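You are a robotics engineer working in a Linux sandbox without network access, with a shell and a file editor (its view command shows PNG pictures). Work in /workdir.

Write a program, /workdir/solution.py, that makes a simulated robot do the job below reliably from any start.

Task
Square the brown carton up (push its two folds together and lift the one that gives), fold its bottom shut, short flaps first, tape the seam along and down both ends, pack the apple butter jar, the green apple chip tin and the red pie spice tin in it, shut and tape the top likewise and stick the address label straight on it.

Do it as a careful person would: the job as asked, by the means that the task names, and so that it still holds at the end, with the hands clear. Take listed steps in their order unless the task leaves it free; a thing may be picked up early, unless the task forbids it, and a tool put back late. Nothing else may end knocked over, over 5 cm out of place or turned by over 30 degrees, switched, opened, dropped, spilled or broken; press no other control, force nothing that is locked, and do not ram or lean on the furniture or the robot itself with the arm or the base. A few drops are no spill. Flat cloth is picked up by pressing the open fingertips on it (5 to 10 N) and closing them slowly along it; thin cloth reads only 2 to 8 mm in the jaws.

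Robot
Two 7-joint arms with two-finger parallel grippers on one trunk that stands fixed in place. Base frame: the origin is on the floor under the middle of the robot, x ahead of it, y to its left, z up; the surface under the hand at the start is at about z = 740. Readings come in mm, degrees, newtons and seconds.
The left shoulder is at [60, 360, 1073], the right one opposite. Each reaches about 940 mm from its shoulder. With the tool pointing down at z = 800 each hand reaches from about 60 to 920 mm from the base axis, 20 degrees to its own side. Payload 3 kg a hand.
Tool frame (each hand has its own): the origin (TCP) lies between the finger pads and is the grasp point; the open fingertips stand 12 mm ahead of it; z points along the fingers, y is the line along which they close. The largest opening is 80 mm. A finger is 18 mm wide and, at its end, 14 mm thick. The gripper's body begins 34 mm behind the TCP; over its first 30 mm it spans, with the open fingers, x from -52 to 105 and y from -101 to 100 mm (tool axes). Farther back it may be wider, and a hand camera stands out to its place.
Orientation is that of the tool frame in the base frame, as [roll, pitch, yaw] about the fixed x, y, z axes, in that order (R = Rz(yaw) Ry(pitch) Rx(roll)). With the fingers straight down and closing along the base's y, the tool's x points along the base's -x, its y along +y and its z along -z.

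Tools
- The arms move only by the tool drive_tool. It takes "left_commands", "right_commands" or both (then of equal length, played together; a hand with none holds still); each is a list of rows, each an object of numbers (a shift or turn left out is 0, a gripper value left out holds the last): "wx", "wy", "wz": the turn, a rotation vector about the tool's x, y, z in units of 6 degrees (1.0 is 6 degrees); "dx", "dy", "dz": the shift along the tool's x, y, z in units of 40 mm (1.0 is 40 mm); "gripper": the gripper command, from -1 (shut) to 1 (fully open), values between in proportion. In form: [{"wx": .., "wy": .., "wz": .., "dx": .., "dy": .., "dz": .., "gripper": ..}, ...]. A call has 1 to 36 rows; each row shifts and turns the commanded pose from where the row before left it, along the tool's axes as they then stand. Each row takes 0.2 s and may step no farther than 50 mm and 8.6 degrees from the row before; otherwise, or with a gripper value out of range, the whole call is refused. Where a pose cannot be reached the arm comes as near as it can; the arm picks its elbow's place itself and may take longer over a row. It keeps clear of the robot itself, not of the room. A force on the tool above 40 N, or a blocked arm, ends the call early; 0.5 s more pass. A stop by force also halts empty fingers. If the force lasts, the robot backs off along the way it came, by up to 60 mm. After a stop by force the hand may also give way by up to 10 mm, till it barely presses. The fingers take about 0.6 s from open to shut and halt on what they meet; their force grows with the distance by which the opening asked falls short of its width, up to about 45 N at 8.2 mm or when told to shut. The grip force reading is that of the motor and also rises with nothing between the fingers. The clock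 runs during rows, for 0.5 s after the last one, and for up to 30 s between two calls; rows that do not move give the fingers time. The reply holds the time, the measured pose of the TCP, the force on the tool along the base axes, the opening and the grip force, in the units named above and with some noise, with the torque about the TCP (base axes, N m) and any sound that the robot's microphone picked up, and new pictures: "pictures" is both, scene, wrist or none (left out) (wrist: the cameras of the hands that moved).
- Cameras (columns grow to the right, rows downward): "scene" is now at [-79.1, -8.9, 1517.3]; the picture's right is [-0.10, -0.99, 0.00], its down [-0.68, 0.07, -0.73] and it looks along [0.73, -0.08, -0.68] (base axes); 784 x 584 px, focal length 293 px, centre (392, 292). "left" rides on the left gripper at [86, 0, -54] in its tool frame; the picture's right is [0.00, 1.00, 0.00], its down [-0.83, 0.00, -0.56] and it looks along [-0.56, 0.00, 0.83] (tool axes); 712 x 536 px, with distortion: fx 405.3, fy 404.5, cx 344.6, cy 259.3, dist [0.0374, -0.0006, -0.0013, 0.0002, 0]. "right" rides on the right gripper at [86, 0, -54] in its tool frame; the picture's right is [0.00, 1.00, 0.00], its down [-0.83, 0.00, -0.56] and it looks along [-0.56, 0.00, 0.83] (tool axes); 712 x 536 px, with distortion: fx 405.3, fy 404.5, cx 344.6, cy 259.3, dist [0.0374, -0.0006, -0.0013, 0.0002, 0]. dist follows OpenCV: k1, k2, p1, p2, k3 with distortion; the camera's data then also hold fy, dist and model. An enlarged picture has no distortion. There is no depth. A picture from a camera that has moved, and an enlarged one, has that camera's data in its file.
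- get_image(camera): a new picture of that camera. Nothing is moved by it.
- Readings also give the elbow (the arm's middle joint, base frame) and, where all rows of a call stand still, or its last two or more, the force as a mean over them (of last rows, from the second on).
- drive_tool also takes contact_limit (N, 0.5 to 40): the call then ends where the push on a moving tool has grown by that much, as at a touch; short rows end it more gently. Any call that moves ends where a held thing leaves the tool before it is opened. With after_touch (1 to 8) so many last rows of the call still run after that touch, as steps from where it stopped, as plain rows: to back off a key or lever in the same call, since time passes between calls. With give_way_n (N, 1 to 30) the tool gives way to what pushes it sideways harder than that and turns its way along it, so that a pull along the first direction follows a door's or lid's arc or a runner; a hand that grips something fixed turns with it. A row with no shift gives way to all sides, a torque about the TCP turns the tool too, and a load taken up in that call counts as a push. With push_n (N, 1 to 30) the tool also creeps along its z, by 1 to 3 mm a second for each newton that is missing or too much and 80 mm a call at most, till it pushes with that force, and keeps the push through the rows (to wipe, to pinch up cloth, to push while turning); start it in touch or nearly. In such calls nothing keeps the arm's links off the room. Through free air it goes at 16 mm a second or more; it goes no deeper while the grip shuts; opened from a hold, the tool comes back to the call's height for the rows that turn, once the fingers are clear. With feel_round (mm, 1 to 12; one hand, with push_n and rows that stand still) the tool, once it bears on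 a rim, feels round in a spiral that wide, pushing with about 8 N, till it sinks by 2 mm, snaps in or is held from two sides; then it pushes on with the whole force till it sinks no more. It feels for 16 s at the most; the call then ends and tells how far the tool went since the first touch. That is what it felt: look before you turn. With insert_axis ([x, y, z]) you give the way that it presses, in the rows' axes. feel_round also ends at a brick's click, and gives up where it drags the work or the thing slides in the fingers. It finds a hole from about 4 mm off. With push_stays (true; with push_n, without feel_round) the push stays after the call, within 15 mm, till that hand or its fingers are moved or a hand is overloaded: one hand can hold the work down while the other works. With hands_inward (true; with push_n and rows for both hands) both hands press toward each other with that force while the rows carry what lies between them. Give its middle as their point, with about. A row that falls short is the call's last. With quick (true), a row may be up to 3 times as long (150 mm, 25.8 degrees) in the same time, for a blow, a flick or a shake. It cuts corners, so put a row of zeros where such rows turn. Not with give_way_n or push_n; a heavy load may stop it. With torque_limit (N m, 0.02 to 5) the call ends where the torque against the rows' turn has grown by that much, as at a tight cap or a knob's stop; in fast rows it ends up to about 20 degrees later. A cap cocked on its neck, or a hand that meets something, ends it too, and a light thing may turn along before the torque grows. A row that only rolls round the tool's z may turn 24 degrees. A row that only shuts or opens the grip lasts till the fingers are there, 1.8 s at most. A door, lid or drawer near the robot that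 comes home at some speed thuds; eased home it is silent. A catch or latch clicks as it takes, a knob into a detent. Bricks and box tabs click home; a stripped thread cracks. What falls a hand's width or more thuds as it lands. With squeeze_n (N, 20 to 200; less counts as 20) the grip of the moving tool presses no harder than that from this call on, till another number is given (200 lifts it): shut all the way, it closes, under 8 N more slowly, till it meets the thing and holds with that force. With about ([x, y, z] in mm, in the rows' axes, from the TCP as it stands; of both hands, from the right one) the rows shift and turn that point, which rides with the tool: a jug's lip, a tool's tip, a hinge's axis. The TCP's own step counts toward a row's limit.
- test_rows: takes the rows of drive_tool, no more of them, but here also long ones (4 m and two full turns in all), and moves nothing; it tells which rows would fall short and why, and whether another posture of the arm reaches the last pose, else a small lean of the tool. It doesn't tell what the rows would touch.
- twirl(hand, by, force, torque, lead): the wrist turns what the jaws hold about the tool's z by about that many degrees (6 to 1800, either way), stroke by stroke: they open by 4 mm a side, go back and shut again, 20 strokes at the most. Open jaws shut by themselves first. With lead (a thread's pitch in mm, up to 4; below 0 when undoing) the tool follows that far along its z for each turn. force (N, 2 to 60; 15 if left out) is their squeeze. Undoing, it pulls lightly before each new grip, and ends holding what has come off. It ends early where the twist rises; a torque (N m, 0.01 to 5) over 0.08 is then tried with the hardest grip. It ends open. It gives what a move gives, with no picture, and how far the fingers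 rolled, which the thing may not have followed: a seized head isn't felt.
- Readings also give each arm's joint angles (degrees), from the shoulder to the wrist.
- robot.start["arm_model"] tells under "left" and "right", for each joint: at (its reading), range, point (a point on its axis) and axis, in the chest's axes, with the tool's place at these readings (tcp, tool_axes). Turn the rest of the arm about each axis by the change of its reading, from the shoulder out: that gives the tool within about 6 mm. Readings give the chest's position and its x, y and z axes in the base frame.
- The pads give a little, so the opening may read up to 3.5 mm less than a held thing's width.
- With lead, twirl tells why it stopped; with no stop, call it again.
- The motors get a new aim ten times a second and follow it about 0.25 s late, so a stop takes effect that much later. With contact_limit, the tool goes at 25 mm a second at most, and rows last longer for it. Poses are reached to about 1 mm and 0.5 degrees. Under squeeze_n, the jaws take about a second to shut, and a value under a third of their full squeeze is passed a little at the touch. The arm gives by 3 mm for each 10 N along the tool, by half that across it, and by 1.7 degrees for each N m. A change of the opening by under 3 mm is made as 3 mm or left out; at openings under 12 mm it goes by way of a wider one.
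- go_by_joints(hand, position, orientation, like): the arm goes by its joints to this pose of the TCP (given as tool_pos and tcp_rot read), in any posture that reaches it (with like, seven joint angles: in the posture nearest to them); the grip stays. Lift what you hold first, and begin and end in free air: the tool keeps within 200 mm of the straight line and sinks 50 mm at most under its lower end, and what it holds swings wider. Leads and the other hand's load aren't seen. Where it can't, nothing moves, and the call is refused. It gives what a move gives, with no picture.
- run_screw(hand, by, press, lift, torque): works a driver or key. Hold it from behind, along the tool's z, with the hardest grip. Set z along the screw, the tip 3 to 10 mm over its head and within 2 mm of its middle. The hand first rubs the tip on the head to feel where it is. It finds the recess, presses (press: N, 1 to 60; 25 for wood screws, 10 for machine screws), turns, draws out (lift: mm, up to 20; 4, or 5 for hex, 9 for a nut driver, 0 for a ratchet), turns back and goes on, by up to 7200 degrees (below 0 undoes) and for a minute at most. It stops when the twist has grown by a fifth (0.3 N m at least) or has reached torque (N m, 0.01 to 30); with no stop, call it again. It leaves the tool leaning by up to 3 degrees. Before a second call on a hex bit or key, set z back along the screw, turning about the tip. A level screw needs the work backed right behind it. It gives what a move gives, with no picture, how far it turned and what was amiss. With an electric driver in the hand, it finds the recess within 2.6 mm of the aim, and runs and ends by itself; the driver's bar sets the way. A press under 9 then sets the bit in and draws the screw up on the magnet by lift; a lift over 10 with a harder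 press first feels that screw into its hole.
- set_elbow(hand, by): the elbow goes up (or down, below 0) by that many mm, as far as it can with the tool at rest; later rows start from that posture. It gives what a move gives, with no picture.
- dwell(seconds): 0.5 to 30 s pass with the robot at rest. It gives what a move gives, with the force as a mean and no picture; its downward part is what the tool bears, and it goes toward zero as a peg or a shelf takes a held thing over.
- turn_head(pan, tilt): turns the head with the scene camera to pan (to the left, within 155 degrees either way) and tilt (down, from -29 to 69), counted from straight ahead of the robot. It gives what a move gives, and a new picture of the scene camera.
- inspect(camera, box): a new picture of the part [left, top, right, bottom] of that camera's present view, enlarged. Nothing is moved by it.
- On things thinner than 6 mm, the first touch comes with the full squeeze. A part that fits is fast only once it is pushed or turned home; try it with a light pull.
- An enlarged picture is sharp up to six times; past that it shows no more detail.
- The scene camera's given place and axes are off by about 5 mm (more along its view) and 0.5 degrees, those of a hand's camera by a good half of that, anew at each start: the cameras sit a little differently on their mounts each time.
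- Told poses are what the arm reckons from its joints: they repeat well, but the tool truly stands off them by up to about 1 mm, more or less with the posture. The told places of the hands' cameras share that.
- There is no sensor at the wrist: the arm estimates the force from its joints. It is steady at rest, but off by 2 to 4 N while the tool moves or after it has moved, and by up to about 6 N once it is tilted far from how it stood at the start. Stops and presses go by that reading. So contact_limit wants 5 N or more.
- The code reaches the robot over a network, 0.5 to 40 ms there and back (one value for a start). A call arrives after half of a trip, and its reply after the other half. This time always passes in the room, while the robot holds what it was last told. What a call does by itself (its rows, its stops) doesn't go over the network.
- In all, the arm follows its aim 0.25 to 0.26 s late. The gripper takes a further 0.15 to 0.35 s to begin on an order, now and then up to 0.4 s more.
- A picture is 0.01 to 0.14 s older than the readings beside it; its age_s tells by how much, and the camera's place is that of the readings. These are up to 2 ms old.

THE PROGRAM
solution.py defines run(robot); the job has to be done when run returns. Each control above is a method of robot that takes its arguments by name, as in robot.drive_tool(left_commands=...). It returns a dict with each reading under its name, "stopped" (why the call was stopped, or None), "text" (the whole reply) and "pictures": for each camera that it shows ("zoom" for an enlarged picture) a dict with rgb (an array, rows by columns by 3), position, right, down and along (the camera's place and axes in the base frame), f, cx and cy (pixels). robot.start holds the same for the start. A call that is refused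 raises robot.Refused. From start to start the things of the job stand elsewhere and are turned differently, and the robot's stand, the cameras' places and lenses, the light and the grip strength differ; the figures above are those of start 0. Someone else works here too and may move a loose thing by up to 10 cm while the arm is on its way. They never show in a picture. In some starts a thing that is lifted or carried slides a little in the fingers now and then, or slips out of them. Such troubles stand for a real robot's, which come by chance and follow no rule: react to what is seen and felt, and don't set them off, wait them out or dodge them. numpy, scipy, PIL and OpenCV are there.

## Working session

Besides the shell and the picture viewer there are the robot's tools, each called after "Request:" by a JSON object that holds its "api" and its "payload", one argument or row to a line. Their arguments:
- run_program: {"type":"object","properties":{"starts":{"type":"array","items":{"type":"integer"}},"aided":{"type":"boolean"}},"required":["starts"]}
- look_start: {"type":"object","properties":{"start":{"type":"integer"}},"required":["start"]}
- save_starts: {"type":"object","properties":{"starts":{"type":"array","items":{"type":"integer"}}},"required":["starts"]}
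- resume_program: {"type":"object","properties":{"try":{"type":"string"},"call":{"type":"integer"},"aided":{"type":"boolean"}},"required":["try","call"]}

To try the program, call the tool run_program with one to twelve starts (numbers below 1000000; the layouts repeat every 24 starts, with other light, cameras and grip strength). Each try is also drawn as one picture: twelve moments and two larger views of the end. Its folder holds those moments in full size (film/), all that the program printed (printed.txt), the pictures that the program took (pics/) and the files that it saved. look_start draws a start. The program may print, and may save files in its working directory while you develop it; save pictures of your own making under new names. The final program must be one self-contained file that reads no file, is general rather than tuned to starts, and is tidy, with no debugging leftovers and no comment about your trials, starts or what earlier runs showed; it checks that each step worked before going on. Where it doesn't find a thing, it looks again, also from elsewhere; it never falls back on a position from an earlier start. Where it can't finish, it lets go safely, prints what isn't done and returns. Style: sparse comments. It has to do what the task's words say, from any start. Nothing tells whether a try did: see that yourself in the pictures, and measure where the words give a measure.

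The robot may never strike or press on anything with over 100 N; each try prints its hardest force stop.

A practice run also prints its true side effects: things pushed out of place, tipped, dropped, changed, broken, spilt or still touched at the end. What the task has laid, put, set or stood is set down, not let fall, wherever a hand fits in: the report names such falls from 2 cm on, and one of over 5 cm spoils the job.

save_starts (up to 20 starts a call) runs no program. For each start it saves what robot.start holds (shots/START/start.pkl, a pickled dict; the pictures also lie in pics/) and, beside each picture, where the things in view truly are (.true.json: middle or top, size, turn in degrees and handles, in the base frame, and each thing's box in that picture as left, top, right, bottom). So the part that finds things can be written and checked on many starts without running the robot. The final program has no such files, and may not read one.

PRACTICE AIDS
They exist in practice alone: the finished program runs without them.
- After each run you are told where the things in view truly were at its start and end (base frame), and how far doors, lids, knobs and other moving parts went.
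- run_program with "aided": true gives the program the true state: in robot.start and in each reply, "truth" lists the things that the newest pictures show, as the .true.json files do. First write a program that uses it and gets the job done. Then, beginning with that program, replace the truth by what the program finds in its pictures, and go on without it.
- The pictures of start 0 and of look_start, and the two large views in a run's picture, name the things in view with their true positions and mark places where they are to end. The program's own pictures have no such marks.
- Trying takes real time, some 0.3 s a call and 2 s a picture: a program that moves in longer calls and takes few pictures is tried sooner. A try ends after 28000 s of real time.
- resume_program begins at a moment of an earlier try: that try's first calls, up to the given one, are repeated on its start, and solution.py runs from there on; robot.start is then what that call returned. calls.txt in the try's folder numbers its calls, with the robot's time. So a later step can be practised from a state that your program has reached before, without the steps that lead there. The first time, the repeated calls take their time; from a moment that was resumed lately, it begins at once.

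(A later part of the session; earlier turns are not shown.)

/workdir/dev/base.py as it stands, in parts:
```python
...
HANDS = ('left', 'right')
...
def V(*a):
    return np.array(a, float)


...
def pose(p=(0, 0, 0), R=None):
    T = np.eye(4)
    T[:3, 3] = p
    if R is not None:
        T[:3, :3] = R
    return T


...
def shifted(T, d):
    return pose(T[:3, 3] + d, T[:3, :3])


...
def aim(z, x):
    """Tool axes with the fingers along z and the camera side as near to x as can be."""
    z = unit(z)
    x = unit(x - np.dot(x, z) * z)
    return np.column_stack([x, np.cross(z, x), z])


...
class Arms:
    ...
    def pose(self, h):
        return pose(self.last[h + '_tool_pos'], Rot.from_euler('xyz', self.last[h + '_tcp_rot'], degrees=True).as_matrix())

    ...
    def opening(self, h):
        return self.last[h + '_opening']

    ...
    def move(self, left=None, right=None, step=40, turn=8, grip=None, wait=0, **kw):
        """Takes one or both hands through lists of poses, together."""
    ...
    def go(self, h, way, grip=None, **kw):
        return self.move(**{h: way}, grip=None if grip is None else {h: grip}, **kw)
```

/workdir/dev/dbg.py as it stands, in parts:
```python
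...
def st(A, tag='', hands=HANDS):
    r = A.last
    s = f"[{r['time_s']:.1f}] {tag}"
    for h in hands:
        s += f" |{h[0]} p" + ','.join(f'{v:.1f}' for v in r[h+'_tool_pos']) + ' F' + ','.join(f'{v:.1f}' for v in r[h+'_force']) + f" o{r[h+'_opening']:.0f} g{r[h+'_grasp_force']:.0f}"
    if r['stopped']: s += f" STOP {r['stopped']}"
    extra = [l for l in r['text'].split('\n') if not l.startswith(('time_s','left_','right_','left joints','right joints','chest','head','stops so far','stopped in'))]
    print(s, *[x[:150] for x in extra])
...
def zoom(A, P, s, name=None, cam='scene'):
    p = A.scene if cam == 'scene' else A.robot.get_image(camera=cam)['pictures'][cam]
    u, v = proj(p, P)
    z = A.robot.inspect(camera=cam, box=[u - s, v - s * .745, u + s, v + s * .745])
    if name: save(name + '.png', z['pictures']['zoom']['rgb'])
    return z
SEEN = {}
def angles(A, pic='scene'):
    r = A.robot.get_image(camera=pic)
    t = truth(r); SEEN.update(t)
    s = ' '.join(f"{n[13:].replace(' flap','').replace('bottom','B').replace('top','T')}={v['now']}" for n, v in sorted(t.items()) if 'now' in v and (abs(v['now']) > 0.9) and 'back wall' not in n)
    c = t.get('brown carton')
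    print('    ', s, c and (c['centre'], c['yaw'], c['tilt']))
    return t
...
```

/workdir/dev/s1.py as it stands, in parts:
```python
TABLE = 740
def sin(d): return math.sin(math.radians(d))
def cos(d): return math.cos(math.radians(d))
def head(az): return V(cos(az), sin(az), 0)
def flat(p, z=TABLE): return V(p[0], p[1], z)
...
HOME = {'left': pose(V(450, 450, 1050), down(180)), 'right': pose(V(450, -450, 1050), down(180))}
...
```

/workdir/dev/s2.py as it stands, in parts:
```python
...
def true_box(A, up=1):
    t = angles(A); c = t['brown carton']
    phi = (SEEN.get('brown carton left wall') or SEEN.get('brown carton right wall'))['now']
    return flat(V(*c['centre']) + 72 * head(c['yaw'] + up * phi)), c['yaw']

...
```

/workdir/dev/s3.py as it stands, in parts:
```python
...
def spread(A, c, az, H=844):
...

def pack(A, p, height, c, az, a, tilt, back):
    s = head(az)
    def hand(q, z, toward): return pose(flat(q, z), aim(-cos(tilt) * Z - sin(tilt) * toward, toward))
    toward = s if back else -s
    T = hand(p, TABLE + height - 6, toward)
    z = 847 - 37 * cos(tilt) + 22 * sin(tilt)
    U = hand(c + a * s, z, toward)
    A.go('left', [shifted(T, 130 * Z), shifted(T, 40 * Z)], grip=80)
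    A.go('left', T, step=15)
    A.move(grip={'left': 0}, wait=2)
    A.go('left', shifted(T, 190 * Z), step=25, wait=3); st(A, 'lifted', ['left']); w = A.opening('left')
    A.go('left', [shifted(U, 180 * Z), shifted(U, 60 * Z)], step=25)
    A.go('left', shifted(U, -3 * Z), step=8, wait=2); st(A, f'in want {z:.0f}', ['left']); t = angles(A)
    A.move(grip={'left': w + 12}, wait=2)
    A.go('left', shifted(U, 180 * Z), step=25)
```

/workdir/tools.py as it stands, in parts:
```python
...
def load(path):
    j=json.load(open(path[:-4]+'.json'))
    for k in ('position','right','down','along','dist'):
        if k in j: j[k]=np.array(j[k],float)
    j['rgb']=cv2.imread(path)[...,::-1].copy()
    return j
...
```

```bash
cd /workdir; cat runs/026_start3/solution.py | sed -n '/^ROLLER/,$p'; echo ------; cat runs/025_start3/solution.py | sed -n '/^def run/,$p'; echo -----;  cat runs/027_start3/solution.py | sed -n '/^def run/,$p'; cat tools.py kin.py
```

```text
ROLLER = V(141.5, -50.5, -1)
def gun_at(c, az, a, z, lean):
    s = head(az)
    u, v = -cos(lean) * Z - sin(lean) * s, cos(lean) * s - sin(lean) * Z
    R = np.column_stack([u, v, np.cross(u, v)])
    return pose(flat(c, z) + a * s - R @ ROLLER, R)
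def run(robot):
    A = Arms(robot)
    A.scene = robot.get_image(camera='scene')['pictures']['scene']
    c, az, H = V(608.7, 111.6, 740), -20, 913
    top = H + 1.75
    s, b = head(az), head(az + 90)
    GR = pose(V(-41, -17, 3.6), aim(-Z, -X))
    def P(a, z, l=15): return gun_at(c, az, a, z, l) @ GR
    A.aimed['right'] = P(20, top + 10)
    A.aimed['left'] = shifted(A.aimed['left'], -5.5 * Z)
    def gun(tag):
        st(A, tag); print('   tq', A.last['right_torque']); t = angles(A).get('red tape gun'); G = A.pose('right') @ inv(GR)
        print('   gun', t and V(*t['centre']) - G[:3, 3])
    L = A.aimed['left']
    A.go('left', shifted(L, 25 * Z), step=8, wait=2); gun('left off')
    R = aim(-sin(45) * b - cos(45) * Z, b)
    def side(z): return touching(R, flat(c, top + z) + 48 * b - 10 * s, Z, 0)
    A.go('left', [shifted(L, 40 * Z + 60 * b - 20 * s), shifted(L, 60 * Z + 160 * b - 20 * s), shifted(side(60), 110 * b)], grip=60)
    zoom(A, flat(c, 930), 70, 'q0')
    save('q1.png', robot.get_image(camera='left')['pictures']['left']['rgb'])
    A.go('left', [side(25)]); A.go('left', side(-4), step=8, wait=2); gun('side hold')
    A.go('right', P(-100, top + 10), step=10, wait=2); gun('end')
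    A.go('right', [P(-103.75 - 9 * sin(x), top + 10 * cos(x), 15 - x * 85 / 90) for x in np.linspace(0, 90, 7)], step=12, turn=5, wait=2); gun('corner')
    zoom(A, flat(c, 930) - 100 * s, 70, 'q2')
    A.go('right', P(-112.5, top - 50, -70), step=8, wait=2); gun('down')
    zoom(A, flat(c, 930) - 100 * s, 70, 'q3')
    for l in (-60, -50, -40, -30):
        A.go('right', P(-113.5, top - 50, l), turn=3, wait=2); st(A, f'lean {l}'); print('   tq', A.last['right_torque'])
    zoom(A, flat(c, 930) - 100 * s, 70, 'q4')
------
def run(robot):
    A = Arms(robot)
    A.scene = robot.get_image(camera='scene')['pictures']['scene']
    c, az, H = V(608.7, 111.6, 740), -20, 913
    top = H + 1.75
    A.go('left', shifted(A.aimed['left'], -6 * Z), wait=2); st(A, 'press'); angles(A)
    GR = pose(V(-41, -17, 3.6), aim(-Z, -X))
    def P(a, z, l=15): return gun_at(c, az, a, z, l) @ GR
    def gun(tag):
        st(A, tag); print('   tq', A.last['right_torque']); t = angles(A).get('red tape gun'); G = A.pose('right') @ inv(GR)
        print('   gun', t and t['centre'], 'expected', G[:3, 3])
    A.go('right', [shifted(A.aimed['right'], 200 * Z), P(150, 980)], step=30, turn=6, wait=2); gun('air')
    A.go('right', P(135, top - 45), step=20, wait=2); gun('beside'); zoom(A, flat(c, 950) + 100 * head(az), 70, 'q0')
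    for a in (119, 116, 113, 110):
        A.go('right', P(a, top - 45), step=5, wait=2); st(A, f'a {a}')
    gun('wall')
    A.go('right', P(111, top - 20), step=6, wait=2); gun('up')
    A.go('right', [P(103.75 + 8 * cos(x), top + 10 * sin(x)) for x in (0, 30, 60, 90)], step=5, wait=2); gun('corner'); zoom(A, flat(c, 950) + 100 * head(az), 70, 'q1')
    A.go('right', P(70, top + 10), step=6, wait=2); gun('top')
    A.go('right', P(20, top + 10), step=6, wait=2); gun('top'); zoom(A, flat(c, 950) + 100 * head(az), 70, 'q2')
    print(sorted(SEEN))
-----
def run(robot):
    A = Arms(robot)
    A.scene = robot.get_image(camera='scene')['pictures']['scene']
    c, az, H = V(608.7, 111.6, 740), -20, 913
    top = H + 1.75
    s, b = head(az), head(az + 90)
    GR = pose(V(-41, -17, 3.6), aim(-Z, -X))
    def P(a, z, l=15): return gun_at(c, az, a, z, l) @ GR
    A.aimed['right'] = P(-113.5, top - 50, -30)
    A.aimed['left'] = shifted(A.aimed['left'], -4 * Z)
    A.go('right', [P(-135, top - 45, -32), P(-135, top + 40, -15)], step=15, turn=4); st(A, 'off')
    L = A.aimed['left']
    A.go('left', [shifted(L, 30 * Z), shifted(L, 80 * Z + 80 * b), HOME['left']])
    T = pose(V(729, -376, 769), rot(Z, 10)) @ GR
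    A.go('right', [P(-60, top + 90, 5), shifted(T, 300 * Z)], step=30, turn=6)
    A.go('right', shifted(T, 20 * Z), step=25, wait=2); st(A, 'above'); print(angles(A, 'right').get('red tape gun'))
    A.go('right', shifted(T, 1 * Z), step=5, wait=2); st(A, 'down')
    A.move(grip={'right': 50}, wait=1)
    A.go('right', [shifted(T, 100 * Z), HOME['right']]); angles(A)
    zoom(A, flat(c, 880), 70, 'q0')
    p = peek(A, 'left', flat(c, 1060) + 215 * s, flat(c, 880) + 100 * s, 'q1', s)
    A.move(HOME['left'])
    print(SEEN['red tape gun'], sorted(SEEN))
import json, numpy as np, cv2, glob, os
def load(path):
    j=json.load(open(path[:-4]+'.json'))
    for k in ('position','right','down','along','dist'):
        if k in j: j[k]=np.array(j[k],float)
    j['rgb']=cv2.imread(path)[...,::-1].copy()
    return j
def project(p,P):
    d=np.asarray(P,float)-p['position']; z=d@p['along']; x=d@p['right']/z; y=d@p['down']/z
    if 'dist' in p:
        k1,k2,p1,p2,k3=p['dist']; r2=x*x+y*y; s=1+k1*r2+k2*r2*r2+k3*r2**3
        x,y=x*s+2*p1*x*y+p2*(r2+2*x*x), y*s+p1*(r2+2*y*y)+2*p2*x*y
    return np.stack([p['cx']+p['f']*x,p['cy']+p.get('fy',p['f'])*y],-1)
def ray(p,uv):
    uv=np.asarray(uv,float)
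    x=(uv[...,0]-p['cx'])/p['f']; y=(uv[...,1]-p['cy'])/p.get('fy',p['f'])
    if 'dist' in p:
        k1,k2,p1,p2,k3=p['dist']; x0,y0=x,y
        for _ in range(6):
            r2=x*x+y*y; s=1+k1*r2+k2*r2*r2+k3*r2**3
            x,y=(x0-2*p1*x*y-p2*(r2+2*x*x))/s,(y0-p1*(r2+2*y*y)-2*p2*x*y)/s
    return x[...,None]*p['right']+y[...,None]*p['down']+p['along']
def onz(p,uv,z):
    d=ray(p,uv); return p['position']+d*((z-p['position'][2])/d[...,2])[...,None]
def tri(obs):
    A=np.zeros((3,3)); b=np.zeros(3)
    for p,uv in obs:
        d=ray(p,uv); d/=np.linalg.norm(d); M=np.eye(3)-np.outer(d,d); A+=M; b+=M@p['position']
    P=np.linalg.solve(A,b)
    return P,[np.linalg.norm(project(p,P)-uv) for p,uv in obs]
def ortho(p,O,u,v,ur,vr,s,grid=10):
    U,Vv=np.meshgrid(np.arange(ur[0],ur[1],1/s),np.arange(vr[1],vr[0],-1/s))
    P=np.asarray(O,float)+U[...,None]*np.asarray(u)+Vv[...,None]*np.asarray(v)
    m=project(p,P).astype(np.float32)
    im=cv2.remap(p['rgb'],m[...,0],m[...,1],cv2.INTER_CUBIC).copy()
    if grid:
        o=im.copy()
        for a in range(int(np.ceil(ur[0]/grid))*grid,ur[1],grid):
            x=int((a-ur[0])*s); cv2.line(o,(x,0),(x,im.shape[0]),(0,255,255),1)
            if a%(2*grid)==0: cv2.putText(im,str(a),(x+1,10),0,.35,(255,255,0)); cv2.putText(o,str(a),(x+1,10),0,.35,(255,255,0))
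        for a in range(int(np.ceil(vr[0]/grid))*grid,vr[1],grid):
            y=int((vr[1]-a)*s); cv2.line(o,(0,y),(im.shape[1],y),(0,255,255),1)
            if a%(2*grid)==0: cv2.putText(im,str(a),(1,y-1),0,.35,(255,255,0)); cv2.putText(o,str(a),(1,y-1),0,.35,(255,255,0))
        im=cv2.addWeighted(im,.78,o,.22,0)
    return im
def save(n,im): cv2.imwrite(n,np.ascontiguousarray(im[...,::-1]))
import sys, pickle
sys.path.insert(0,'/workdir/dev')
from base import *
M=pickle.load(open('/workdir/shots/0/start.pkl','rb'))['arm_model']
def rod(a,t):
    K=np.array([[0,-a[2],a[1]],[a[2],0,-a[0]],[-a[1],a[0],0]]); return np.eye(3)+math.sin(t)*K+(1-math.cos(t))*K@K
class Kin:
    def __init__(s,h):
        m=M[h]; s.at=V(*m['at']); s.lo,s.hi=np.array(m['range']).T; s.p=np.array(m['point'])+V(0,0,1073); s.a=[unit(a) for a in m['axis']]
        R=np.array(m['tool_axes']).T; s.T=pose(V(*m['tcp'])+V(0,0,1073),Rot.from_matrix(R).as_matrix())
    def fk(s,q):
        R=np.eye(3); t=np.zeros(3); P=[];Ax=[]
        for i in range(7):
            P.append(R@s.p[i]+t); Ax.append(R@s.a[i])
            Ri=rod(s.a[i],math.radians(q[i]-s.at[i])); t=R@(s.p[i]-Ri@s.p[i])+t; R=R@Ri
        return pose(t,R)@s.T,np.array(P),np.array(Ax)
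    def ik(s,T,q0,n=80,margin=4):
        q=np.array(q0,float); mid=(s.lo+s.hi)/2; half=(s.hi-s.lo)/2
        for k in range(n):
            F,P,Ax=s.fk(q); e=np.r_[T[:3,3]-F[:3,3],300*Rot.from_matrix(T[:3,:3]@F[:3,:3].T).as_rotvec()]
            if np.linalg.norm(e)<.3 and k>8: break
            J=np.vstack([np.cross(Ax,F[:3,3]-P).T,300*Ax.T])*math.pi/180
            x=(q-mid)/half; W=np.diag(1/(1+30*x**10))
            Jp=W@J.T@np.linalg.inv(J@W@J.T+.02*np.eye(6))
            dq=Jp@e+(np.eye(7)-Jp@J)@(-4*x**5*(k<n-15))
            dq*=min(1,15/np.abs(dq).max()); q=np.clip(q+dq,s.lo+margin,s.hi-margin)
        F,P,_=s.fk(q)
        d,a=gap(F,T)
        return q,d+5*a,P
    def path(s,Ts,q=None,show=True,tag=''):
        q=s.at.copy() if q is None else q; cur=s.fk(q)[0]
        for i,T in enumerate(Ts):
            d,a=gap(cur,T); n=int(max(d/80,a/20))+1
            for k in range(1,n+1): q,err,P=s.ik(between(cur,T,k/n),q)
            cur=T
            if show: print(tag,i,'q',np.round(q).astype(int),'err %.0f'%err,'margin %.0f'%np.minimum(q-s.lo,s.hi-q).min(),'reach %.0f'%np.linalg.norm(P[4]-P[0]),'elbow',P[3].astype(int),'wrist',P[4].astype(int))
        return q
K={h:Kin(h) for h in HANDS}
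```

View /workdir/start0/pics/000_scene.png

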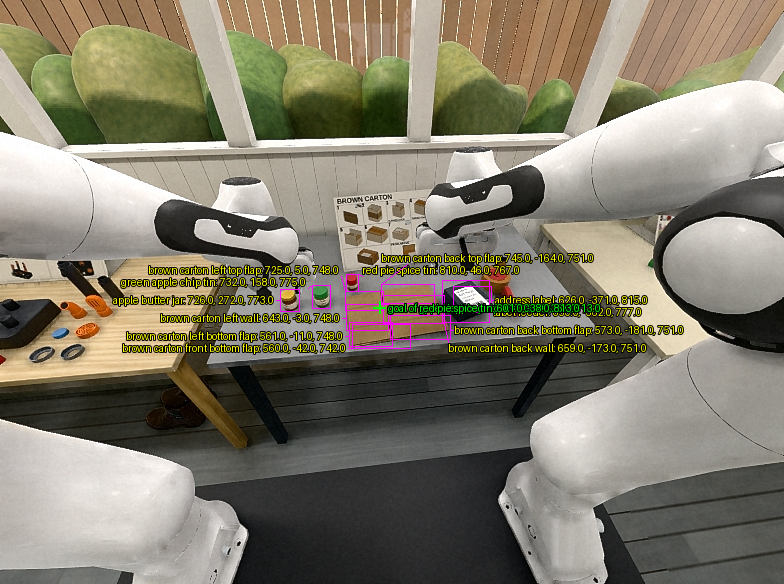

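```bash
cd /workdir/dev; cat > r.py <<'EOF'
def run(robot):
    A = Arms(robot)
    A.scene = robot.get_image(camera='scene')['pictures']['scene']
    c, yaw = true_box(A, -1); az = yaw - 180
    print(c, az)
    spread(A, c, az)
    c, yaw = true_box(A, -1); az = yaw - 180
    print(c, az)
    zoom(A, flat(c, 830), 80, 'q1')
    t = angles(A)
    for n, hgt, a, tilt, back in (('apple butter jar', 66, 63, 20, False), ('green apple chip tin', 70, -52, 10, True), ('red pie spice tin', 55, 8, 0, False)):
        t = angles(A, 'left'); g = SEEN[n]; print(n, g)
        pack(A, V(*(g.get('centre') or g['top'])), hgt, c, az, a, tilt, back)
        A.move(HOME['left'])
        c, yaw = true_box(A, -1); az = yaw - 180
        print(c, az, SEEN[n])
    zoom(A, flat(c, 830), 80, 'q2')
EOF
./mk.sh base.py dbg.py s1.py s2.py s3.py r.py; cat mk.sh
```

```text
#!/bin/bash
cd /workdir/dev; cat "$@" > ../solution.py; python3 -m py_compile ../solution.py
```

Request:
{"api": "resume_program", "payload": {
  "try": "030_start3",
  "call": 209,
  "aided": true
}}

```text
start 3: the program ran to its end; ended at 434 s after 47 calls; force stops 0; side effects: red pie spice tin was let fall 2 cm into its place; picture: runs/031_start3/film.png
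truly, at the start (base frame, mm): brown carton middle [680.0, 110.0, 742.0], turned -90.0 degrees; apple butter jar middle [656.0, 328.0, 773.0], turned -22.0 degrees; brown carton inside top [635.0, 110.0, 813.0], turned -90.0 degrees; green apple chip tin middle [789.0, 412.0, 775.0], turned -95.0 degrees; red pie spice tin middle [800.0, 318.0, 767.0], turned -48.0 degrees; address label middle [600.0, -240.0, 815.0], turned -90.0 degrees; label feeder middle [626.0, -240.0, 777.0], turned -90.0 degrees; brown carton right bottom flap middle [598.0, -60.0, 744.0], turned to -0.0 degrees (shut 90.0, open 0.0); brown carton back bottom flap middle [594.0, -30.0, 751.0], turned to 0.0 degrees (shut 90.0, open 0.0); brown carton right wall middle [680.0, -60.0, 744.0], turned to 2.0 degrees (shut 90.0, open 0.0); brown carton back wall middle [680.0, -30.0, 751.0], turned to 178.0 degrees (shut 90.0, open 0.0); brown carton right top flap middle [762.0, -60.0, 744.0], turned to -0.0 degrees (shut 90.0, open 0.0); brown carton back top flap middle [766.0, -30.0, 751.0], turned to 0.0 degrees (shut 90.0, open 0.0); red tape gun middle [729.0, -376.0, 769.0], turned 10.0 degrees; brown carton front bottom flap middle [594.0, 110.0, 742.0], turned to 0.0 degrees (shut 90.0, open 0.0); brown carton left bottom flap middle [598.0, 140.0, 748.0], turned to 0.0 degrees (shut 90.0, open 0.0)
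truly, at the end (base frame, mm): brown carton middle [577.0, 47.0, 792.0], turned 159.0 degrees; apple butter jar middle [631.0, 517.0, 773.0], turned -22.0 degrees; brown carton inside top [603.0, 114.0, 748.0], turned 159.0 degrees; green apple chip tin middle [804.0, 409.0, 775.0], turned -96.0 degrees; red pie spice tin middle [604.0, 115.0, 771.0], turned -50.0 degrees; address label middle [600.0, -240.0, 815.0], turned -90.0 degrees; brown carton right top flap middle [507.0, 150.0, 875.0], turned to -0.6 degrees (shut 90.0, open 0.0); brown carton back top flap middle [637.0, 207.0, 867.0], turned to -48.3 degrees (shut 90.0, open 0.0); label feeder middle [626.0, -240.0, 777.0], turned -90.0 degrees; brown carton right wall middle [507.0, 150.0, 792.0], turned to 90.0 degrees (shut 90.0, open 0.0); brown carton back wall middle [628.0, 182.0, 792.0], turned to 90.0 degrees (shut 90.0, open 0.0); red tape gun middle [732.0, -375.0, 769.0], turned 10.0 degrees
truly, parts that move: brown carton right bottom flap turns from 90 (shut) to 0 (open) degrees: -0 at the start, -0 to 90 on the way, 89.9 at the end; brown carton back bottom flap turns from 90 (shut) to 0 (open) degrees: 0 at the start, 0 to 90.3 on the way, 90.2 at the end; brown carton right wall turns from 90 (shut) to 0 (open) degrees: 2 at the start, 2 to 90 on the way, 90 at the end; brown carton back wall turns from 90 (shut) to 0 (open) degrees: 178 at the start, 90 to 178 on the way, 90 at the end; brown carton right top flap turns from 90 (shut) to 0 (open) degrees: -0 at the start, -0.6 to 0.2 on the way, -0.6 at the end; brown carton back top flap turns from 90 (shut) to 0 (open) degrees: 0 at the start, -95.9 to 0.7 on the way, -48.3 at the end; brown carton front bottom flap turns from 90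 (shut) to 0 (open) degrees: 0 at the start, 0 to 90.3 on the way, 90.2 at the end; brown carton left bottom flap turns from 90 (shut) to 0 (open) degrees: 0 at the start, 0 to 89.9 on the way, 89.9 at the end
nt 7 at its end (1 is at the shoulder); short by 6.0 mm and 1.0 degrees)
   !! text: left hand out of reach, approached as far as the arm can: row 1 (row 1: joint 7 at its end (1 is at the shoulder); short by 22.0 mm and 3.0 degrees)
[400.4] lifted |l p781.7,413.5,933.5 F-0.5,1.6,-0.3 o0 g23 left hand out of reach, approached as far as the arm can: row 1 (row 1: joint 7 at its end (1 is at the shoulder); short by 22.0 mm and 3.0 degrees) hardest press of base, trunk or arm so far: 45 N
   !! text: left hand out of reach, approached as far as the arm can: row 5 (row 5: joint 7 at its end (1 is at the shoulder); short by 12.0 mm and 1.0 degrees)
   !! text: left hand out of reach, approached as far as the arm can: row 4 (row 4: joint 2, 7 at its end (1 is at the shoulder); short by 7.0 mm and 1.0 degrees)
[403.3] in want 814 |l p697.7,312.2,940.8 F-1.1,2.0,0.6 o0 g24 left hand out of reach, approached as far as the arm can: row 4 (row 4: joint 2, 7 at its end (1 is at the shoulder); short by 7.0 mm and 1.0 degrees) hardest press of base, trunk or arm so far: 45 N
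     back B=90.2 back T=-48.3 front B=90.2 left B=89.9 left wall=90.0 right B=89.9 right wall=90.0 ([578.0, 47.0, 792.0], 159.0, 90)
   !! text: left hand out of reach, approached as far as the arm can: row 1 (row 1: joint 2, 7 at its end (1 is at the shoulder); short by 11.0 mm and 1.0 degrees)
     back T=-48.3 right B=89.9 right wall=90.0 ([578.0, 47.0, 792.0], 159.0, 90)
[603.8 114.2 740. ] -21.0 {'name': 'green apple chip tin', 'centre': [804.0, 409.0, 775.0], 'size': [54.0, 54.0, 70.0], 'yaw': -96.0, 'tilt': 0, 'foot_top_z': [740.0, 810.0]}
     back T=-48.3 right B=89.9 right wall=90.0 ([578.0, 47.0, 792.0], 159.0, 90)
red pie spice tin {'name': 'red pie spice tin', 'centre': [800.0, 509.0, 767.0], 'size': [44.0, 44.0, 55.0], 'yaw': -49.0, 'tilt': 0, 'foot_top_z': [740.0, 795.0]}
[418.1] lifted |l p799.2,509.7,978.7 F-0.3,0.2,-0.5 o44 g30 hardest press of base, trunk or arm so far: 45 N
[425.8] in want 810 |l p612.5,110.6,815.0 F-3.1,-0.2,17.7 o44 g30 hardest press of base, trunk or arm so far: 45 N
     back B=90.2 back T=-79.0 front B=90.2 front T=-79.2 left B=89.9 left wall=90.0 right B=89.9 right wall=90.0 ([577.0, 47.0, 792.0], 159.0, 90)
     back T=-48.3 right B=89.9 right wall=90.0 ([577.0, 47.0, 792.0], 159.0, 90)
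[602.8 114.2 740. ] -21.0 {'name': 'red pie spice tin', 'centre': [604.0, 115.0, 771.0], 'size': [44.0, 44.0, 55.0], 'yaw': -50.0, 'tilt': 0, 'foot_top_z': [744.0, 799.0]}
```

```bash
cd /workdir; cut -c1-220 runs/031_start3/printed.txt | head -40
```

```text
     right B=89.9 right wall=90.0 ([578.0, 47.0, 792.0], 159.0, 90)
[603.8 114.2 740. ] -21.0
[363.7] spread |l p646.5,223.7,854.2 F-1.8,-1.9,6.9 o60 g0 |r p560.3,6.6,853.4 F1.7,-0.3,5.8 o60 g0 hardest press of base, trunk or arm so far: 45 N
     back B=90.2 back T=-95.9 front B=90.2 front T=-97.2 left B=89.9 left wall=90.0 right B=89.9 right wall=90.0 ([577.0, 46.0, 792.0], 159.0, 90)
     back T=-48.3 right B=89.9 right wall=90.0 ([577.0, 46.0, 792.0], 159.0, 90)
     back T=-48.3 right B=89.9 right wall=90.0 ([577.0, 46.0, 792.0], 159.0, 90)
[602.8 113.2 740. ] -21.0
     back T=-48.3 right B=89.9 right wall=90.0 ([577.0, 46.0, 792.0], 159.0, 90)
     back T=-48.3 right B=89.9 right wall=90.0 ([577.0, 46.0, 792.0], 159.0, 90)
apple butter jar {'name': 'apple butter jar', 'centre': [700.0, 559.0, 773.0], 'size': [52.0, 52.0, 66.0], 'yaw': -22.0, 'tilt': 0, 'foot_top_z': [740.0, 806.0]}
[377.2] lifted |l p699.6,559.8,989.7 F0.4,0.5,0.2 o0 g23 hardest press of base, trunk or arm so far: 45 N
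[385.2] in want 820 |l p664.0,90.8,824.9 F0.2,-0.1,12.8 o0 g24 hardest press of base, trunk or arm so far: 45 N
     back B=90.2 back T=-70.4 front B=90.2 front T=-66.9 left B=89.9 left wall=90.0 right B=89.9 right wall=90.0 ([577.0, 46.0, 792.0], 159.0, 90)
     back T=-48.3 right B=89.9 right wall=90.0 ([578.0, 47.0, 792.0], 159.0, 90)
[603.8 114.2 740. ] -21.0 {'name': 'apple butter jar', 'centre': [631.0, 517.0, 773.0], 'size': [52.0, 52.0, 66.0], 'yaw': -22.0, 'tilt': 0, 'foot_top_z': [740.0, 806.0]}
     back T=-48.3 right B=89.9 right wall=90.0 ([578.0, 47.0, 792.0], 159.0, 90)
green apple chip tin {'name': 'green apple chip tin', 'centre': [804.0, 409.0, 775.0], 'size': [54.0, 54.0, 70.0], 'yaw': -96.0, 'tilt': 0, 'foot_top_z': [740.0, 810.0]}
   !! text: left hand out of reach, approached as far as the arm can: row 19 (row 19: joint 7 at its end (1 is at the shoulder); short by 6.0 mm and 2.0 degrees)
   !! text: left hand out of reach, approached as far as the arm can: row 1 (row 1: joint 7 at its end (1 is at the shoulder); short by 6.0 mm and 1.0 degrees)
   !! text: left hand out of reach, approached as far as the arm can: row 1 (row 1: joint 7 at its end (1 is at the shoulder); short by 22.0 mm and 3.0 degrees)
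[400.4] lifted |l p781.7,413.5,933.5 F-0.5,1.6,-0.3 o0 g23 left hand out of reach, approached as far as the arm can: row 1 (row 1: joint 7 at its end (1 is at the shoulder); short by 22.0 mm and 3.0 degrees) hardest pres
   !! text: left hand out of reach, approached as far as the arm can: row 5 (row 5: joint 7 at its end (1 is at the shoulder); short by 12.0 mm and 1.0 degrees)
   !! text: left hand out of reach, approached as far as the arm can: row 4 (row 4: joint 2, 7 at its end (1 is at the shoulder); short by 7.0 mm and 1.0 degrees)
[403.3] in want 814 |l p697.7,312.2,940.8 F-1.1,2.0,0.6 o0 g24 left hand out of reach, approached as far as the arm can: row 4 (row 4: joint 2, 7 at its end (1 is at the shoulder); short by 7.0 mm and 1.0 degrees) hardes
     back B=90.2 back T=-48.3 front B=90.2 left B=89.9 left wall=90.0 right B=89.9 right wall=90.0 ([578.0, 47.0, 792.0], 159.0, 90)
   !! text: left hand out of reach, approached as far as the arm can: row 1 (row 1: joint 2, 7 at its end (1 is at the shoulder); short by 11.0 mm and 1.0 degrees)
     back T=-48.3 right B=89.9 right wall=90.0 ([578.0, 47.0, 792.0], 159.0, 90)
[603.8 114.2 740. ] -21.0 {'name': 'green apple chip tin', 'centre': [804.0, 409.0, 775.0], 'size': [54.0, 54.0, 70.0], 'yaw': -96.0, 'tilt': 0, 'foot_top_z': [740.0, 810.0]}
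     back T=-48.3 right B=89.9 right wall=90.0 ([578.0, 47.0, 792.0], 159.0, 90)
red pie spice tin {'name': 'red pie spice tin', 'centre': [800.0, 509.0, 767.0], 'size': [44.0, 44.0, 55.0], 'yaw': -49.0, 'tilt': 0, 'foot_top_z': [740.0, 795.0]}
[418.1] lifted |l p799.2,509.7,978.7 F-0.3,0.2,-0.5 o44 g30 hardest press of base, trunk or arm so far: 45 N
[425.8] in want 810 |l p612.5,110.6,815.0 F-3.1,-0.2,17.7 o44 g30 hardest press of base, trunk or arm so far: 45 N
     back B=90.2 back T=-79.0 front B=90.2 front T=-79.2 left B=89.9 left wall=90.0 right B=89.9 right wall=90.0 ([577.0, 47.0, 792.0], 159.0, 90)
     back T=-48.3 right B=89.9 right wall=90.0 ([577.0, 47.0, 792.0], 159.0, 90)
[602.8 114.2 740. ] -21.0 {'name': 'red pie spice tin', 'centre': [604.0, 115.0, 771.0], 'size': [44.0, 44.0, 55.0], 'yaw': -50.0, 'tilt': 0, 'foot_top_z': [744.0, 799.0]}
```

View /workdir/runs/031_start3/film.png

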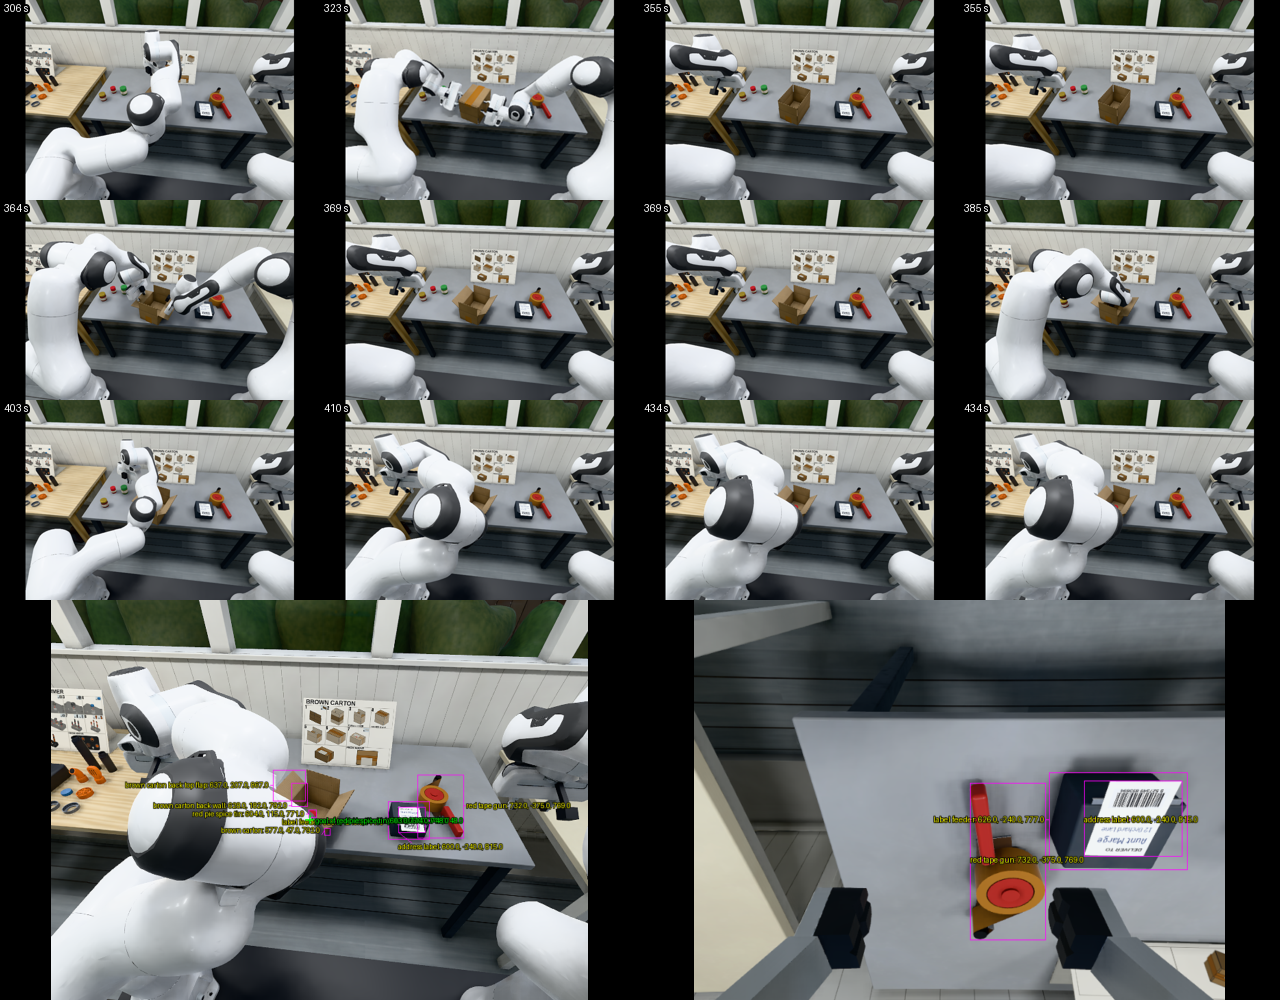

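```bash
cd /workdir; cut -c1-200 runs/018_start3/printed.txt | tail -14; cat > t2.py <<'EOF'
import json,glob
for s in range(24):
    T={}
    for f in glob.glob(f'shots/{s}/pics/*.true.json'):
        for t in json.load(open(f))['things']: T[t['name']]=t
    def p(n):
        t=T.get(n)
        if not t: return '     -        '
        c=t.get('centre') or t.get('top'); return f"({c[0]:.0f},{c[1]:.0f},{t.get('yaw',0):.0f})"
    print(s,'carton',p('brown carton'),'feed',p('label feeder'),'gun',p('red tape gun'),'J',p('apple butter jar'),'G',p('green apple chip tin'),'R',p('red pie spice tin'))
EOF
python3 t2.py
```

```text
[115.7] hang |l p639.2,176.6,1018.6 F-0.4,-0.7,-0.7 o3 g30
     back B=-2.3 left wall=88.0 right wall=88.0 ([581.0, 47.0, 910.0], -20.0, 87)
[118.3] down |l p639.4,178.2,963.9 F-5.9,2.0,13.0 o3 g30
     left wall=87.7 right wall=87.7 ([581.0, 46.0, 862.0], -20.0, 90)
     left wall=87.4 ([580.0, 46.0, 861.0], -20.0, 90)
 [580.0, 46.0, 861.0] None
inside None None
left bottom flap [512.0, 147.0, 944.0] [512.0, 147.0, 908.0]
back bottom flap [635.0, 179.0, 948.0] [635.0, 179.0, 912.0]
left wall [512.0, 147.0, 861.0] [541.0, 211.0, 861.0]
back wall [635.0, 179.0, 861.0] [728.0, 143.0, 861.0]
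left top flap [512.0, 147.0, 779.0] [512.0, 147.0, 815.0]
back top flap [635.0, 179.0, 775.0] [635.0, 179.0, 811.0]
front bottom flap [580.0, 46.0, 948.0] [580.0, 46.0, 912.0]
0 carton (646,-33,-85) feed (650,-362,-71) gun      -         J (726,272,1) G (732,158,-71) R (810,46,113)
1 carton (730,-40,-90) feed (676,-390,-90) gun      -         J (653,194,-56) G (687,276,80) R (719,100,-21)
2 carton (658,51,-65) feed (698,-269,-77) gun      -         J (588,221,-140) G (638,328,119) R (732,236,157)
3 carton (680,110,-90) feed (626,-240,-90) gun (729,-376,10) J (656,328,-22) G (789,412,-95) R (800,318,-48)
4 carton (699,-10,-98) feed (672,-314,-94) gun      -         J (664,163,157) G (726,317,114) R (747,179,-142)
5 carton      -         feed (626,-240,-90) gun      -         J (683,303,45) G (787,392,-169) R (829,176,45)
6 carton (648,80,-72) feed (566,-266,-107) gun (722,-434,-12) J (591,297,178) G (807,351,-105) R (728,383,83)
7 carton (697,163,-79) feed (605,-166,-86) gun      -         J (721,322,-121) G (851,395,-155) R (554,312,-173)
8 carton (676,35,-95) feed (730,-290,-91) gun      -         J (713,202,-156) G (920,117,140) R (721,314,102)
9 carton (608,5,-96) feed (355,-338,-113) gun (539,-530,4) J (306,-37,36) G (480,324,-75) R (359,152,-9)
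10 carton (628,76,-72) feed (713,-274,-108) gun      -         J (694,417,-8) G (684,279,80) R (550,255,-96)
11 carton (587,50,-84) feed (619,-271,-93) gun (724,-464,13) J (793,208,122) G (754,305,105) R (669,246,-88)
12 carton (638,-40,-92) feed (644,-362,-117) gun      -         J (512,133,94) G (830,49,-126) R (670,158,-140)
13 carton (658,21,-103) feed (652,-307,-109) gun      -         J (680,214,-89) G (592,303,-70) R (771,303,-12)
14 carton (629,117,-88) feed (567,-217,-95) gun      -         J (591,453,-112) G (558,290,-75) R (730,287,134)
15 carton (666,-47,-100) feed (618,-381,-98) gun      -         J (575,115,104) G (836,120,-22) R (704,114,-105)
16 carton (711,101,-84) feed (725,-251,-91) gun      -         J (846,228,-155) G (938,204,-84) R (683,299,-57)
17 carton (636,-3,-76) feed (600,-328,-79) gun (713,-513,7) J (648,185,-136) G (756,235,78) R (729,315,129)
18 carton (653,60,-101) feed (592,-325,-101) gun      -         J (633,248,1) G (718,233,-60) R (753,317,108)
19 carton (669,-2,-99) feed (698,-326,-75) gun (702,-503,-11) J (646,189,-124) G (734,291,37) R (800,183,-45)
20 carton (708,52,-86) feed (799,-274,-71) gun (777,-448,-3) J (609,210,110) G (803,371,-131) R (904,62,-176)
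21 carton (723,56,-106) feed (729,-266,-115) gun      -         J (641,225,57) G (636,363,-135) R (826,273,46)
22 carton (587,181,-88) feed (746,-194,-84) gun      -         J (789,324,128) G (836,224,150) R (604,394,114)
23 carton (709,43,-78) feed (658,-300,-89) gun      -         J (865,303,65) G (765,343,-168) R (555,189,-149)
```

```bash
cd /workdir; sed -n 210,222p runs/031_start3/calls.txt
cd dev; python3 - <<'EOF'
s=open('s3.py').read()
s=s[:s.index('def pack(')]
s+='''def pack(A, name, height, c, az, a, tilt):
    s = head(az)
    def hand(q, z): return pose(flat(q, z), aim(-cos(tilt) * Z - sin(tilt) * s, -s))
    p = V(*SEEN[name]['centre'])
    for _ in range(3):
        T = hand(p, TABLE + height)
        A.go('left', shifted(T, 130 * Z), grip=80, wait=1)
        angles(A, 'left'); q = V(*SEEN[name]['centre'])
        if np.linalg.norm(q - p) < 3: break
        p = q
    z = 851 - 37 * cos(tilt) + 22 * abs(sin(tilt))
    U = hand(c + a * s, z)
    A.go('left', shifted(T, 40 * Z))
    A.go('left', T, step=15)
    A.move(grip={'left': 0}, wait=2)
    A.go('left', shifted(T, 200 * Z), step=25, wait=3); st(A, 'lifted', ['left']); w = A.opening('left')
    A.go('left', [shifted(U, 180 * Z), shifted(U, 60 * Z)], step=25)
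    A.go('left', shifted(U, -5 * Z), step=8, wait=2); st(A, f'in want {z:.0f}', ['left']); t = angles(A, 'left'); print(t.get(name))
    A.move(grip={'left': w + 12}, wait=2)
    A.go('left', shifted(U, 180 * Z), step=25); print(angles(A, 'left').get(name))

def erect(A, c, az, H, start, most):
    def arc(s, th, off=0, up=0):
        i = -s * head(az + 90)
        d, n = sin(th) * i + cos(th) * Z, -cos(th) * i + sin(th) * Z
        R = aim(sin(22) * i - cos(22) * Z, -i)
        return pose(flat(c, H + up) - (72 + off) * i + 52 * d + 1.75 * n - R @ V(-9, 0, 12), R)
    A.move(*[[arc(s, start, 35, 100), arc(s, start, 35)] for s in (1, -1)], grip={'left': 60, 'right': 60}, step=30)
    for m in most:
        A.move(*[[arc(s, x) for x in np.linspace(start, m, 6)] for s in (1, -1)], step=12, wait=2); st(A, 'erect'); angles(A)
        A.move(*[[arc(s, m - 45)] for s in (1, -1)], step=15, wait=2); angles(A)
        start = m - 45
    A.move(*[[arc(s, start, 20, 100), HOME[h]] for h, s in zip(HANDS, (1, -1))], step=30); angles(A)
'''
open('s3.py','w').write(s)
EOF
cat > r.py <<'EOF'
def run(robot):
    A = Arms(robot)
    A.scene = robot.get_image(camera='scene')['pictures']['scene']
    c, yaw = true_box(A, -1); az = yaw - 180
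    angles(A, 'left')
    for n, hgt, a, tilt in (('apple butter jar', 66, 63, -18), ('green apple chip tin', 70, -44, 31), ('red pie spice tin', 55, 10, 0)):
        pack(A, n, hgt, c, az, a, tilt)
    A.move(HOME['left'])
    zoom(A, flat(c, 830), 80, 'q2')
    c, yaw = true_box(A, -1); az = yaw - 180
    erect(A, c, az, 844, -50, [10, 25, 35])
EOF
./mk.sh base.py dbg.py s1.py s2.py s3.py r.py
```

```text
210 354.6 s get_image
211 354.6 s get_image
212 358.8 s drive_tool
213 363.7 s drive_tool
214 363.7 s get_image
215 369.0 s drive_tool
216 369.0 s get_image
217 369.0 s get_image
218 369.1 s inspect
219 369.1 s get_image
220 369.1 s get_image
221 371.9 s drive_tool
222 373.0 s drive_tool
```

Request:
{"api": "resume_program", "payload": {
  "try": "031_start3",
  "call": 217,
  "aided": true
}}

```text
start 3: the program ran to its end; ended at 456 s after 57 calls; force stops 0; side effects: none; picture: runs/032_start3/film.png
truly, at the start (base frame, mm): brown carton middle [680.0, 110.0, 742.0], turned -90.0 degrees; apple butter jar middle [656.0, 328.0, 773.0], turned -22.0 degrees; brown carton inside top [635.0, 110.0, 813.0], turned -90.0 degrees; green apple chip tin middle [789.0, 412.0, 775.0], turned -95.0 degrees; red pie spice tin middle [800.0, 318.0, 767.0], turned -48.0 degrees; address label middle [600.0, -240.0, 815.0], turned -90.0 degrees; label feeder middle [626.0, -240.0, 777.0], turned -90.0 degrees; brown carton right bottom flap middle [598.0, -60.0, 744.0], turned to -0.0 degrees (shut 90.0, open 0.0); brown carton back bottom flap middle [594.0, -30.0, 751.0], turned to 0.0 degrees (shut 90.0, open 0.0); brown carton right wall middle [680.0, -60.0, 744.0], turned to 2.0 degrees (shut 90.0, open 0.0); brown carton back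 wall middle [680.0, -30.0, 751.0], turned to 178.0 degrees (shut 90.0, open 0.0); brown carton right top flap middle [762.0, -60.0, 744.0], turned to -0.0 degrees (shut 90.0, open 0.0); brown carton back top flap middle [766.0, -30.0, 751.0], turned to 0.0 degrees (shut 90.0, open 0.0); red tape gun middle [729.0, -376.0, 769.0], turned 10.0 degrees; brown carton front bottom flap middle [594.0, 110.0, 742.0], turned to 0.0 degrees (shut 90.0, open 0.0); brown carton left bottom flap middle [598.0, 140.0, 748.0], turned to 0.0 degrees (shut 90.0, open 0.0)
truly, at the end (base frame, mm): brown carton middle [576.0, 46.0, 792.0], turned 159.0 degrees; apple butter jar middle [631.0, 517.0, 773.0], turned -25.0 degrees; brown carton inside top [601.0, 113.0, 748.0], turned 159.0 degrees; green apple chip tin middle [804.0, 409.0, 775.0], turned -96.0 degrees; red pie spice tin middle [609.0, 107.0, 773.0], turned -49.0 degrees; address label middle [600.0, -240.0, 815.0], turned -90.0 degrees; brown carton right top flap middle [506.0, 149.0, 875.0], turned to -0.2 degrees (shut 90.0, open 0.0); brown carton back top flap middle [626.0, 177.0, 879.0], turned to 5.8 degrees (shut 90.0, open 0.0); label feeder middle [626.0, -240.0, 777.0], turned -90.0 degrees; brown carton right wall middle [506.0, 149.0, 792.0], turned to 90.0 degrees (shut 90.0, open 0.0); brown carton back wall middle [627.0, 180.0, 792.0], turned to 90.0 degrees (shut 90.0, open 0.0); red tape gun middle [732.0, -375.0, 769.0], turned 10.0 degrees; brown carton right bottom flap middle [540.0, 136.0, 746.0], turned to 89.8 degrees (shut 90.0, open 0.0)
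truly, parts that move: brown carton right bottom flap turns from 90 (shut) to 0 (open) degrees: -0 at the start, -0 to 89.9 on the way, 89.8 at the end; brown carton back bottom flap turns from 90 (shut) to 0 (open) degrees: 0 at the start, 0 to 90.2 on the way, 90.2 at the end; brown carton right wall turns from 90 (shut) to 0 (open) degrees: 2 at the start, 2 to 90 on the way, 90 at the end; brown carton back wall turns from 90 (shut) to 0 (open) degrees: 178 at the start, 90 to 178 on the way, 90 at the end; brown carton right top flap turns from 90 (shut) to 0 (open) degrees: -0 at the start, -0.2 to 0.1 on the way, -0.2 at the end; brown carton back top flap turns from 90 (shut) to 0 (open) degrees: 0 at the start, -95.9 to 35.7 on the way, 5.8 at the end; brown carton front bottom flap turns from 90 (shut) to 0 (open) degrees: 0 at the start, 0 to 90.2 on the way, 90.2 at the end; brown carton left bottom flap turns from 90 (shut) to 0 (open) degrees: 0 at the start, 0 to 89.9 on the way, 89.8 at the end
8.3 front B=90.2 front T=-49.0 left wall=90.0 right B=89.9 right wall=90.0 ([577.0, 46.0, 792.0], 159.0, 90)
{'name': 'green apple chip tin', 'centre': [804.0, 409.0, 775.0], 'size': [54.0, 54.0, 70.0], 'yaw': -96.0, 'tilt': 0, 'foot_top_z': [740.0, 810.0]}
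     back T=-48.3 ([577.0, 46.0, 792.0], 159.0, 90)
[419.4] lifted |l p798.9,509.2,994.6 F-1.3,0.0,-0.7 o43 g30 hardest press of base, trunk or arm so far: 45 N
[427.2] in want 814 |l p613.4,107.7,815.9 F-2.8,2.7,15.7 o43 g30 hardest press of base, trunk or arm so far: 45 N
     back B=90.2 back T=-74.5 front B=90.2 front T=-75.2 left B=89.9 left wall=90.0 right B=89.9 right wall=90.0 ([577.0, 46.0, 792.0], 159.0, 90)
{'name': 'red pie spice tin', 'centre': [614.0, 107.0, 789.0], 'size': [44.0, 44.0, 55.0], 'yaw': -49.0, 'tilt': 0, 'foot_top_z': [762.0, 817.0]}
     back B=90.2 back T=-48.3 front B=90.2 front T=-49.0 left B=89.9 left wall=90.0 right wall=90.0 ([577.0, 46.0, 792.0], 159.0, 90)
{'name': 'red pie spice tin', 'centre': [610.0, 107.0, 773.0], 'size': [44.0, 44.0, 55.0], 'yaw': -50.0, 'tilt': 5, 'foot_top_z': [743.0, 803.0]}
     back T=-48.3 right B=89.9 right wall=90.0 ([577.0, 46.0, 792.0], 159.0, 90)
[443.0] erect |l p629.2,185.0,902.7 F0.8,2.8,1.8 o60 g0 |r p574.5,41.0,902.8 F-0.2,-4.0,-0.1 o60 g0 hardest press of base, trunk or arm so far: 45 N
     back B=90.2 back T=12.2 front B=90.2 front T=9.4 left B=89.9 left wall=90.0 right wall=90.0 ([576.0, 47.0, 792.0], 159.0, 90)
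     back B=90.2 back T=-6.6 front B=90.2 front T=-9.5 left B=89.8 left wall=90.0 right wall=90.0 ([576.0, 47.0, 792.0], 159.0, 90)
[446.7] erect |l p624.5,172.4,898.6 F-0.7,3.1,1.6 o60 g0 |r p579.0,53.4,898.3 F1.6,-1.9,2.6 o60 g0 hardest press of base, trunk or arm so far: 45 N
     back B=90.2 back T=26.6 front B=90.2 front T=25.8 left wall=90.0 right B=89.8 right wall=90.0 ([576.0, 46.0, 792.0], 159.0, 90)
     back B=90.2 back T=5.8 front B=90.2 front T=5.8 left wall=90.0 right B=89.8 right wall=90.0 ([576.0, 46.0, 792.0], 159.0, 90)
[450.3] erect |l p622.2,165.4,894.8 F-0.9,3.2,0.9 o60 g0 |r p582.2,60.3,894.5 F0.8,-3.1,2.6 o60 g0 hardest press of base, trunk or arm so far: 45 N
     back B=90.2 back T=35.7 front B=90.2 front T=35.5 left B=89.8 left wall=90.0 right wall=90.0 ([576.0, 46.0, 792.0], 159.0, 90)
     back B=90.2 back T=5.8 front B=90.2 front T=5.8 left B=89.8 left wall=90.0 right wall=90.0 ([576.0, 46.0, 792.0], 159.0, 90)
     back T=5.8 right B=89.8 right wall=90.0 ([576.0, 46.0, 792.0], 159.0, 90)
```

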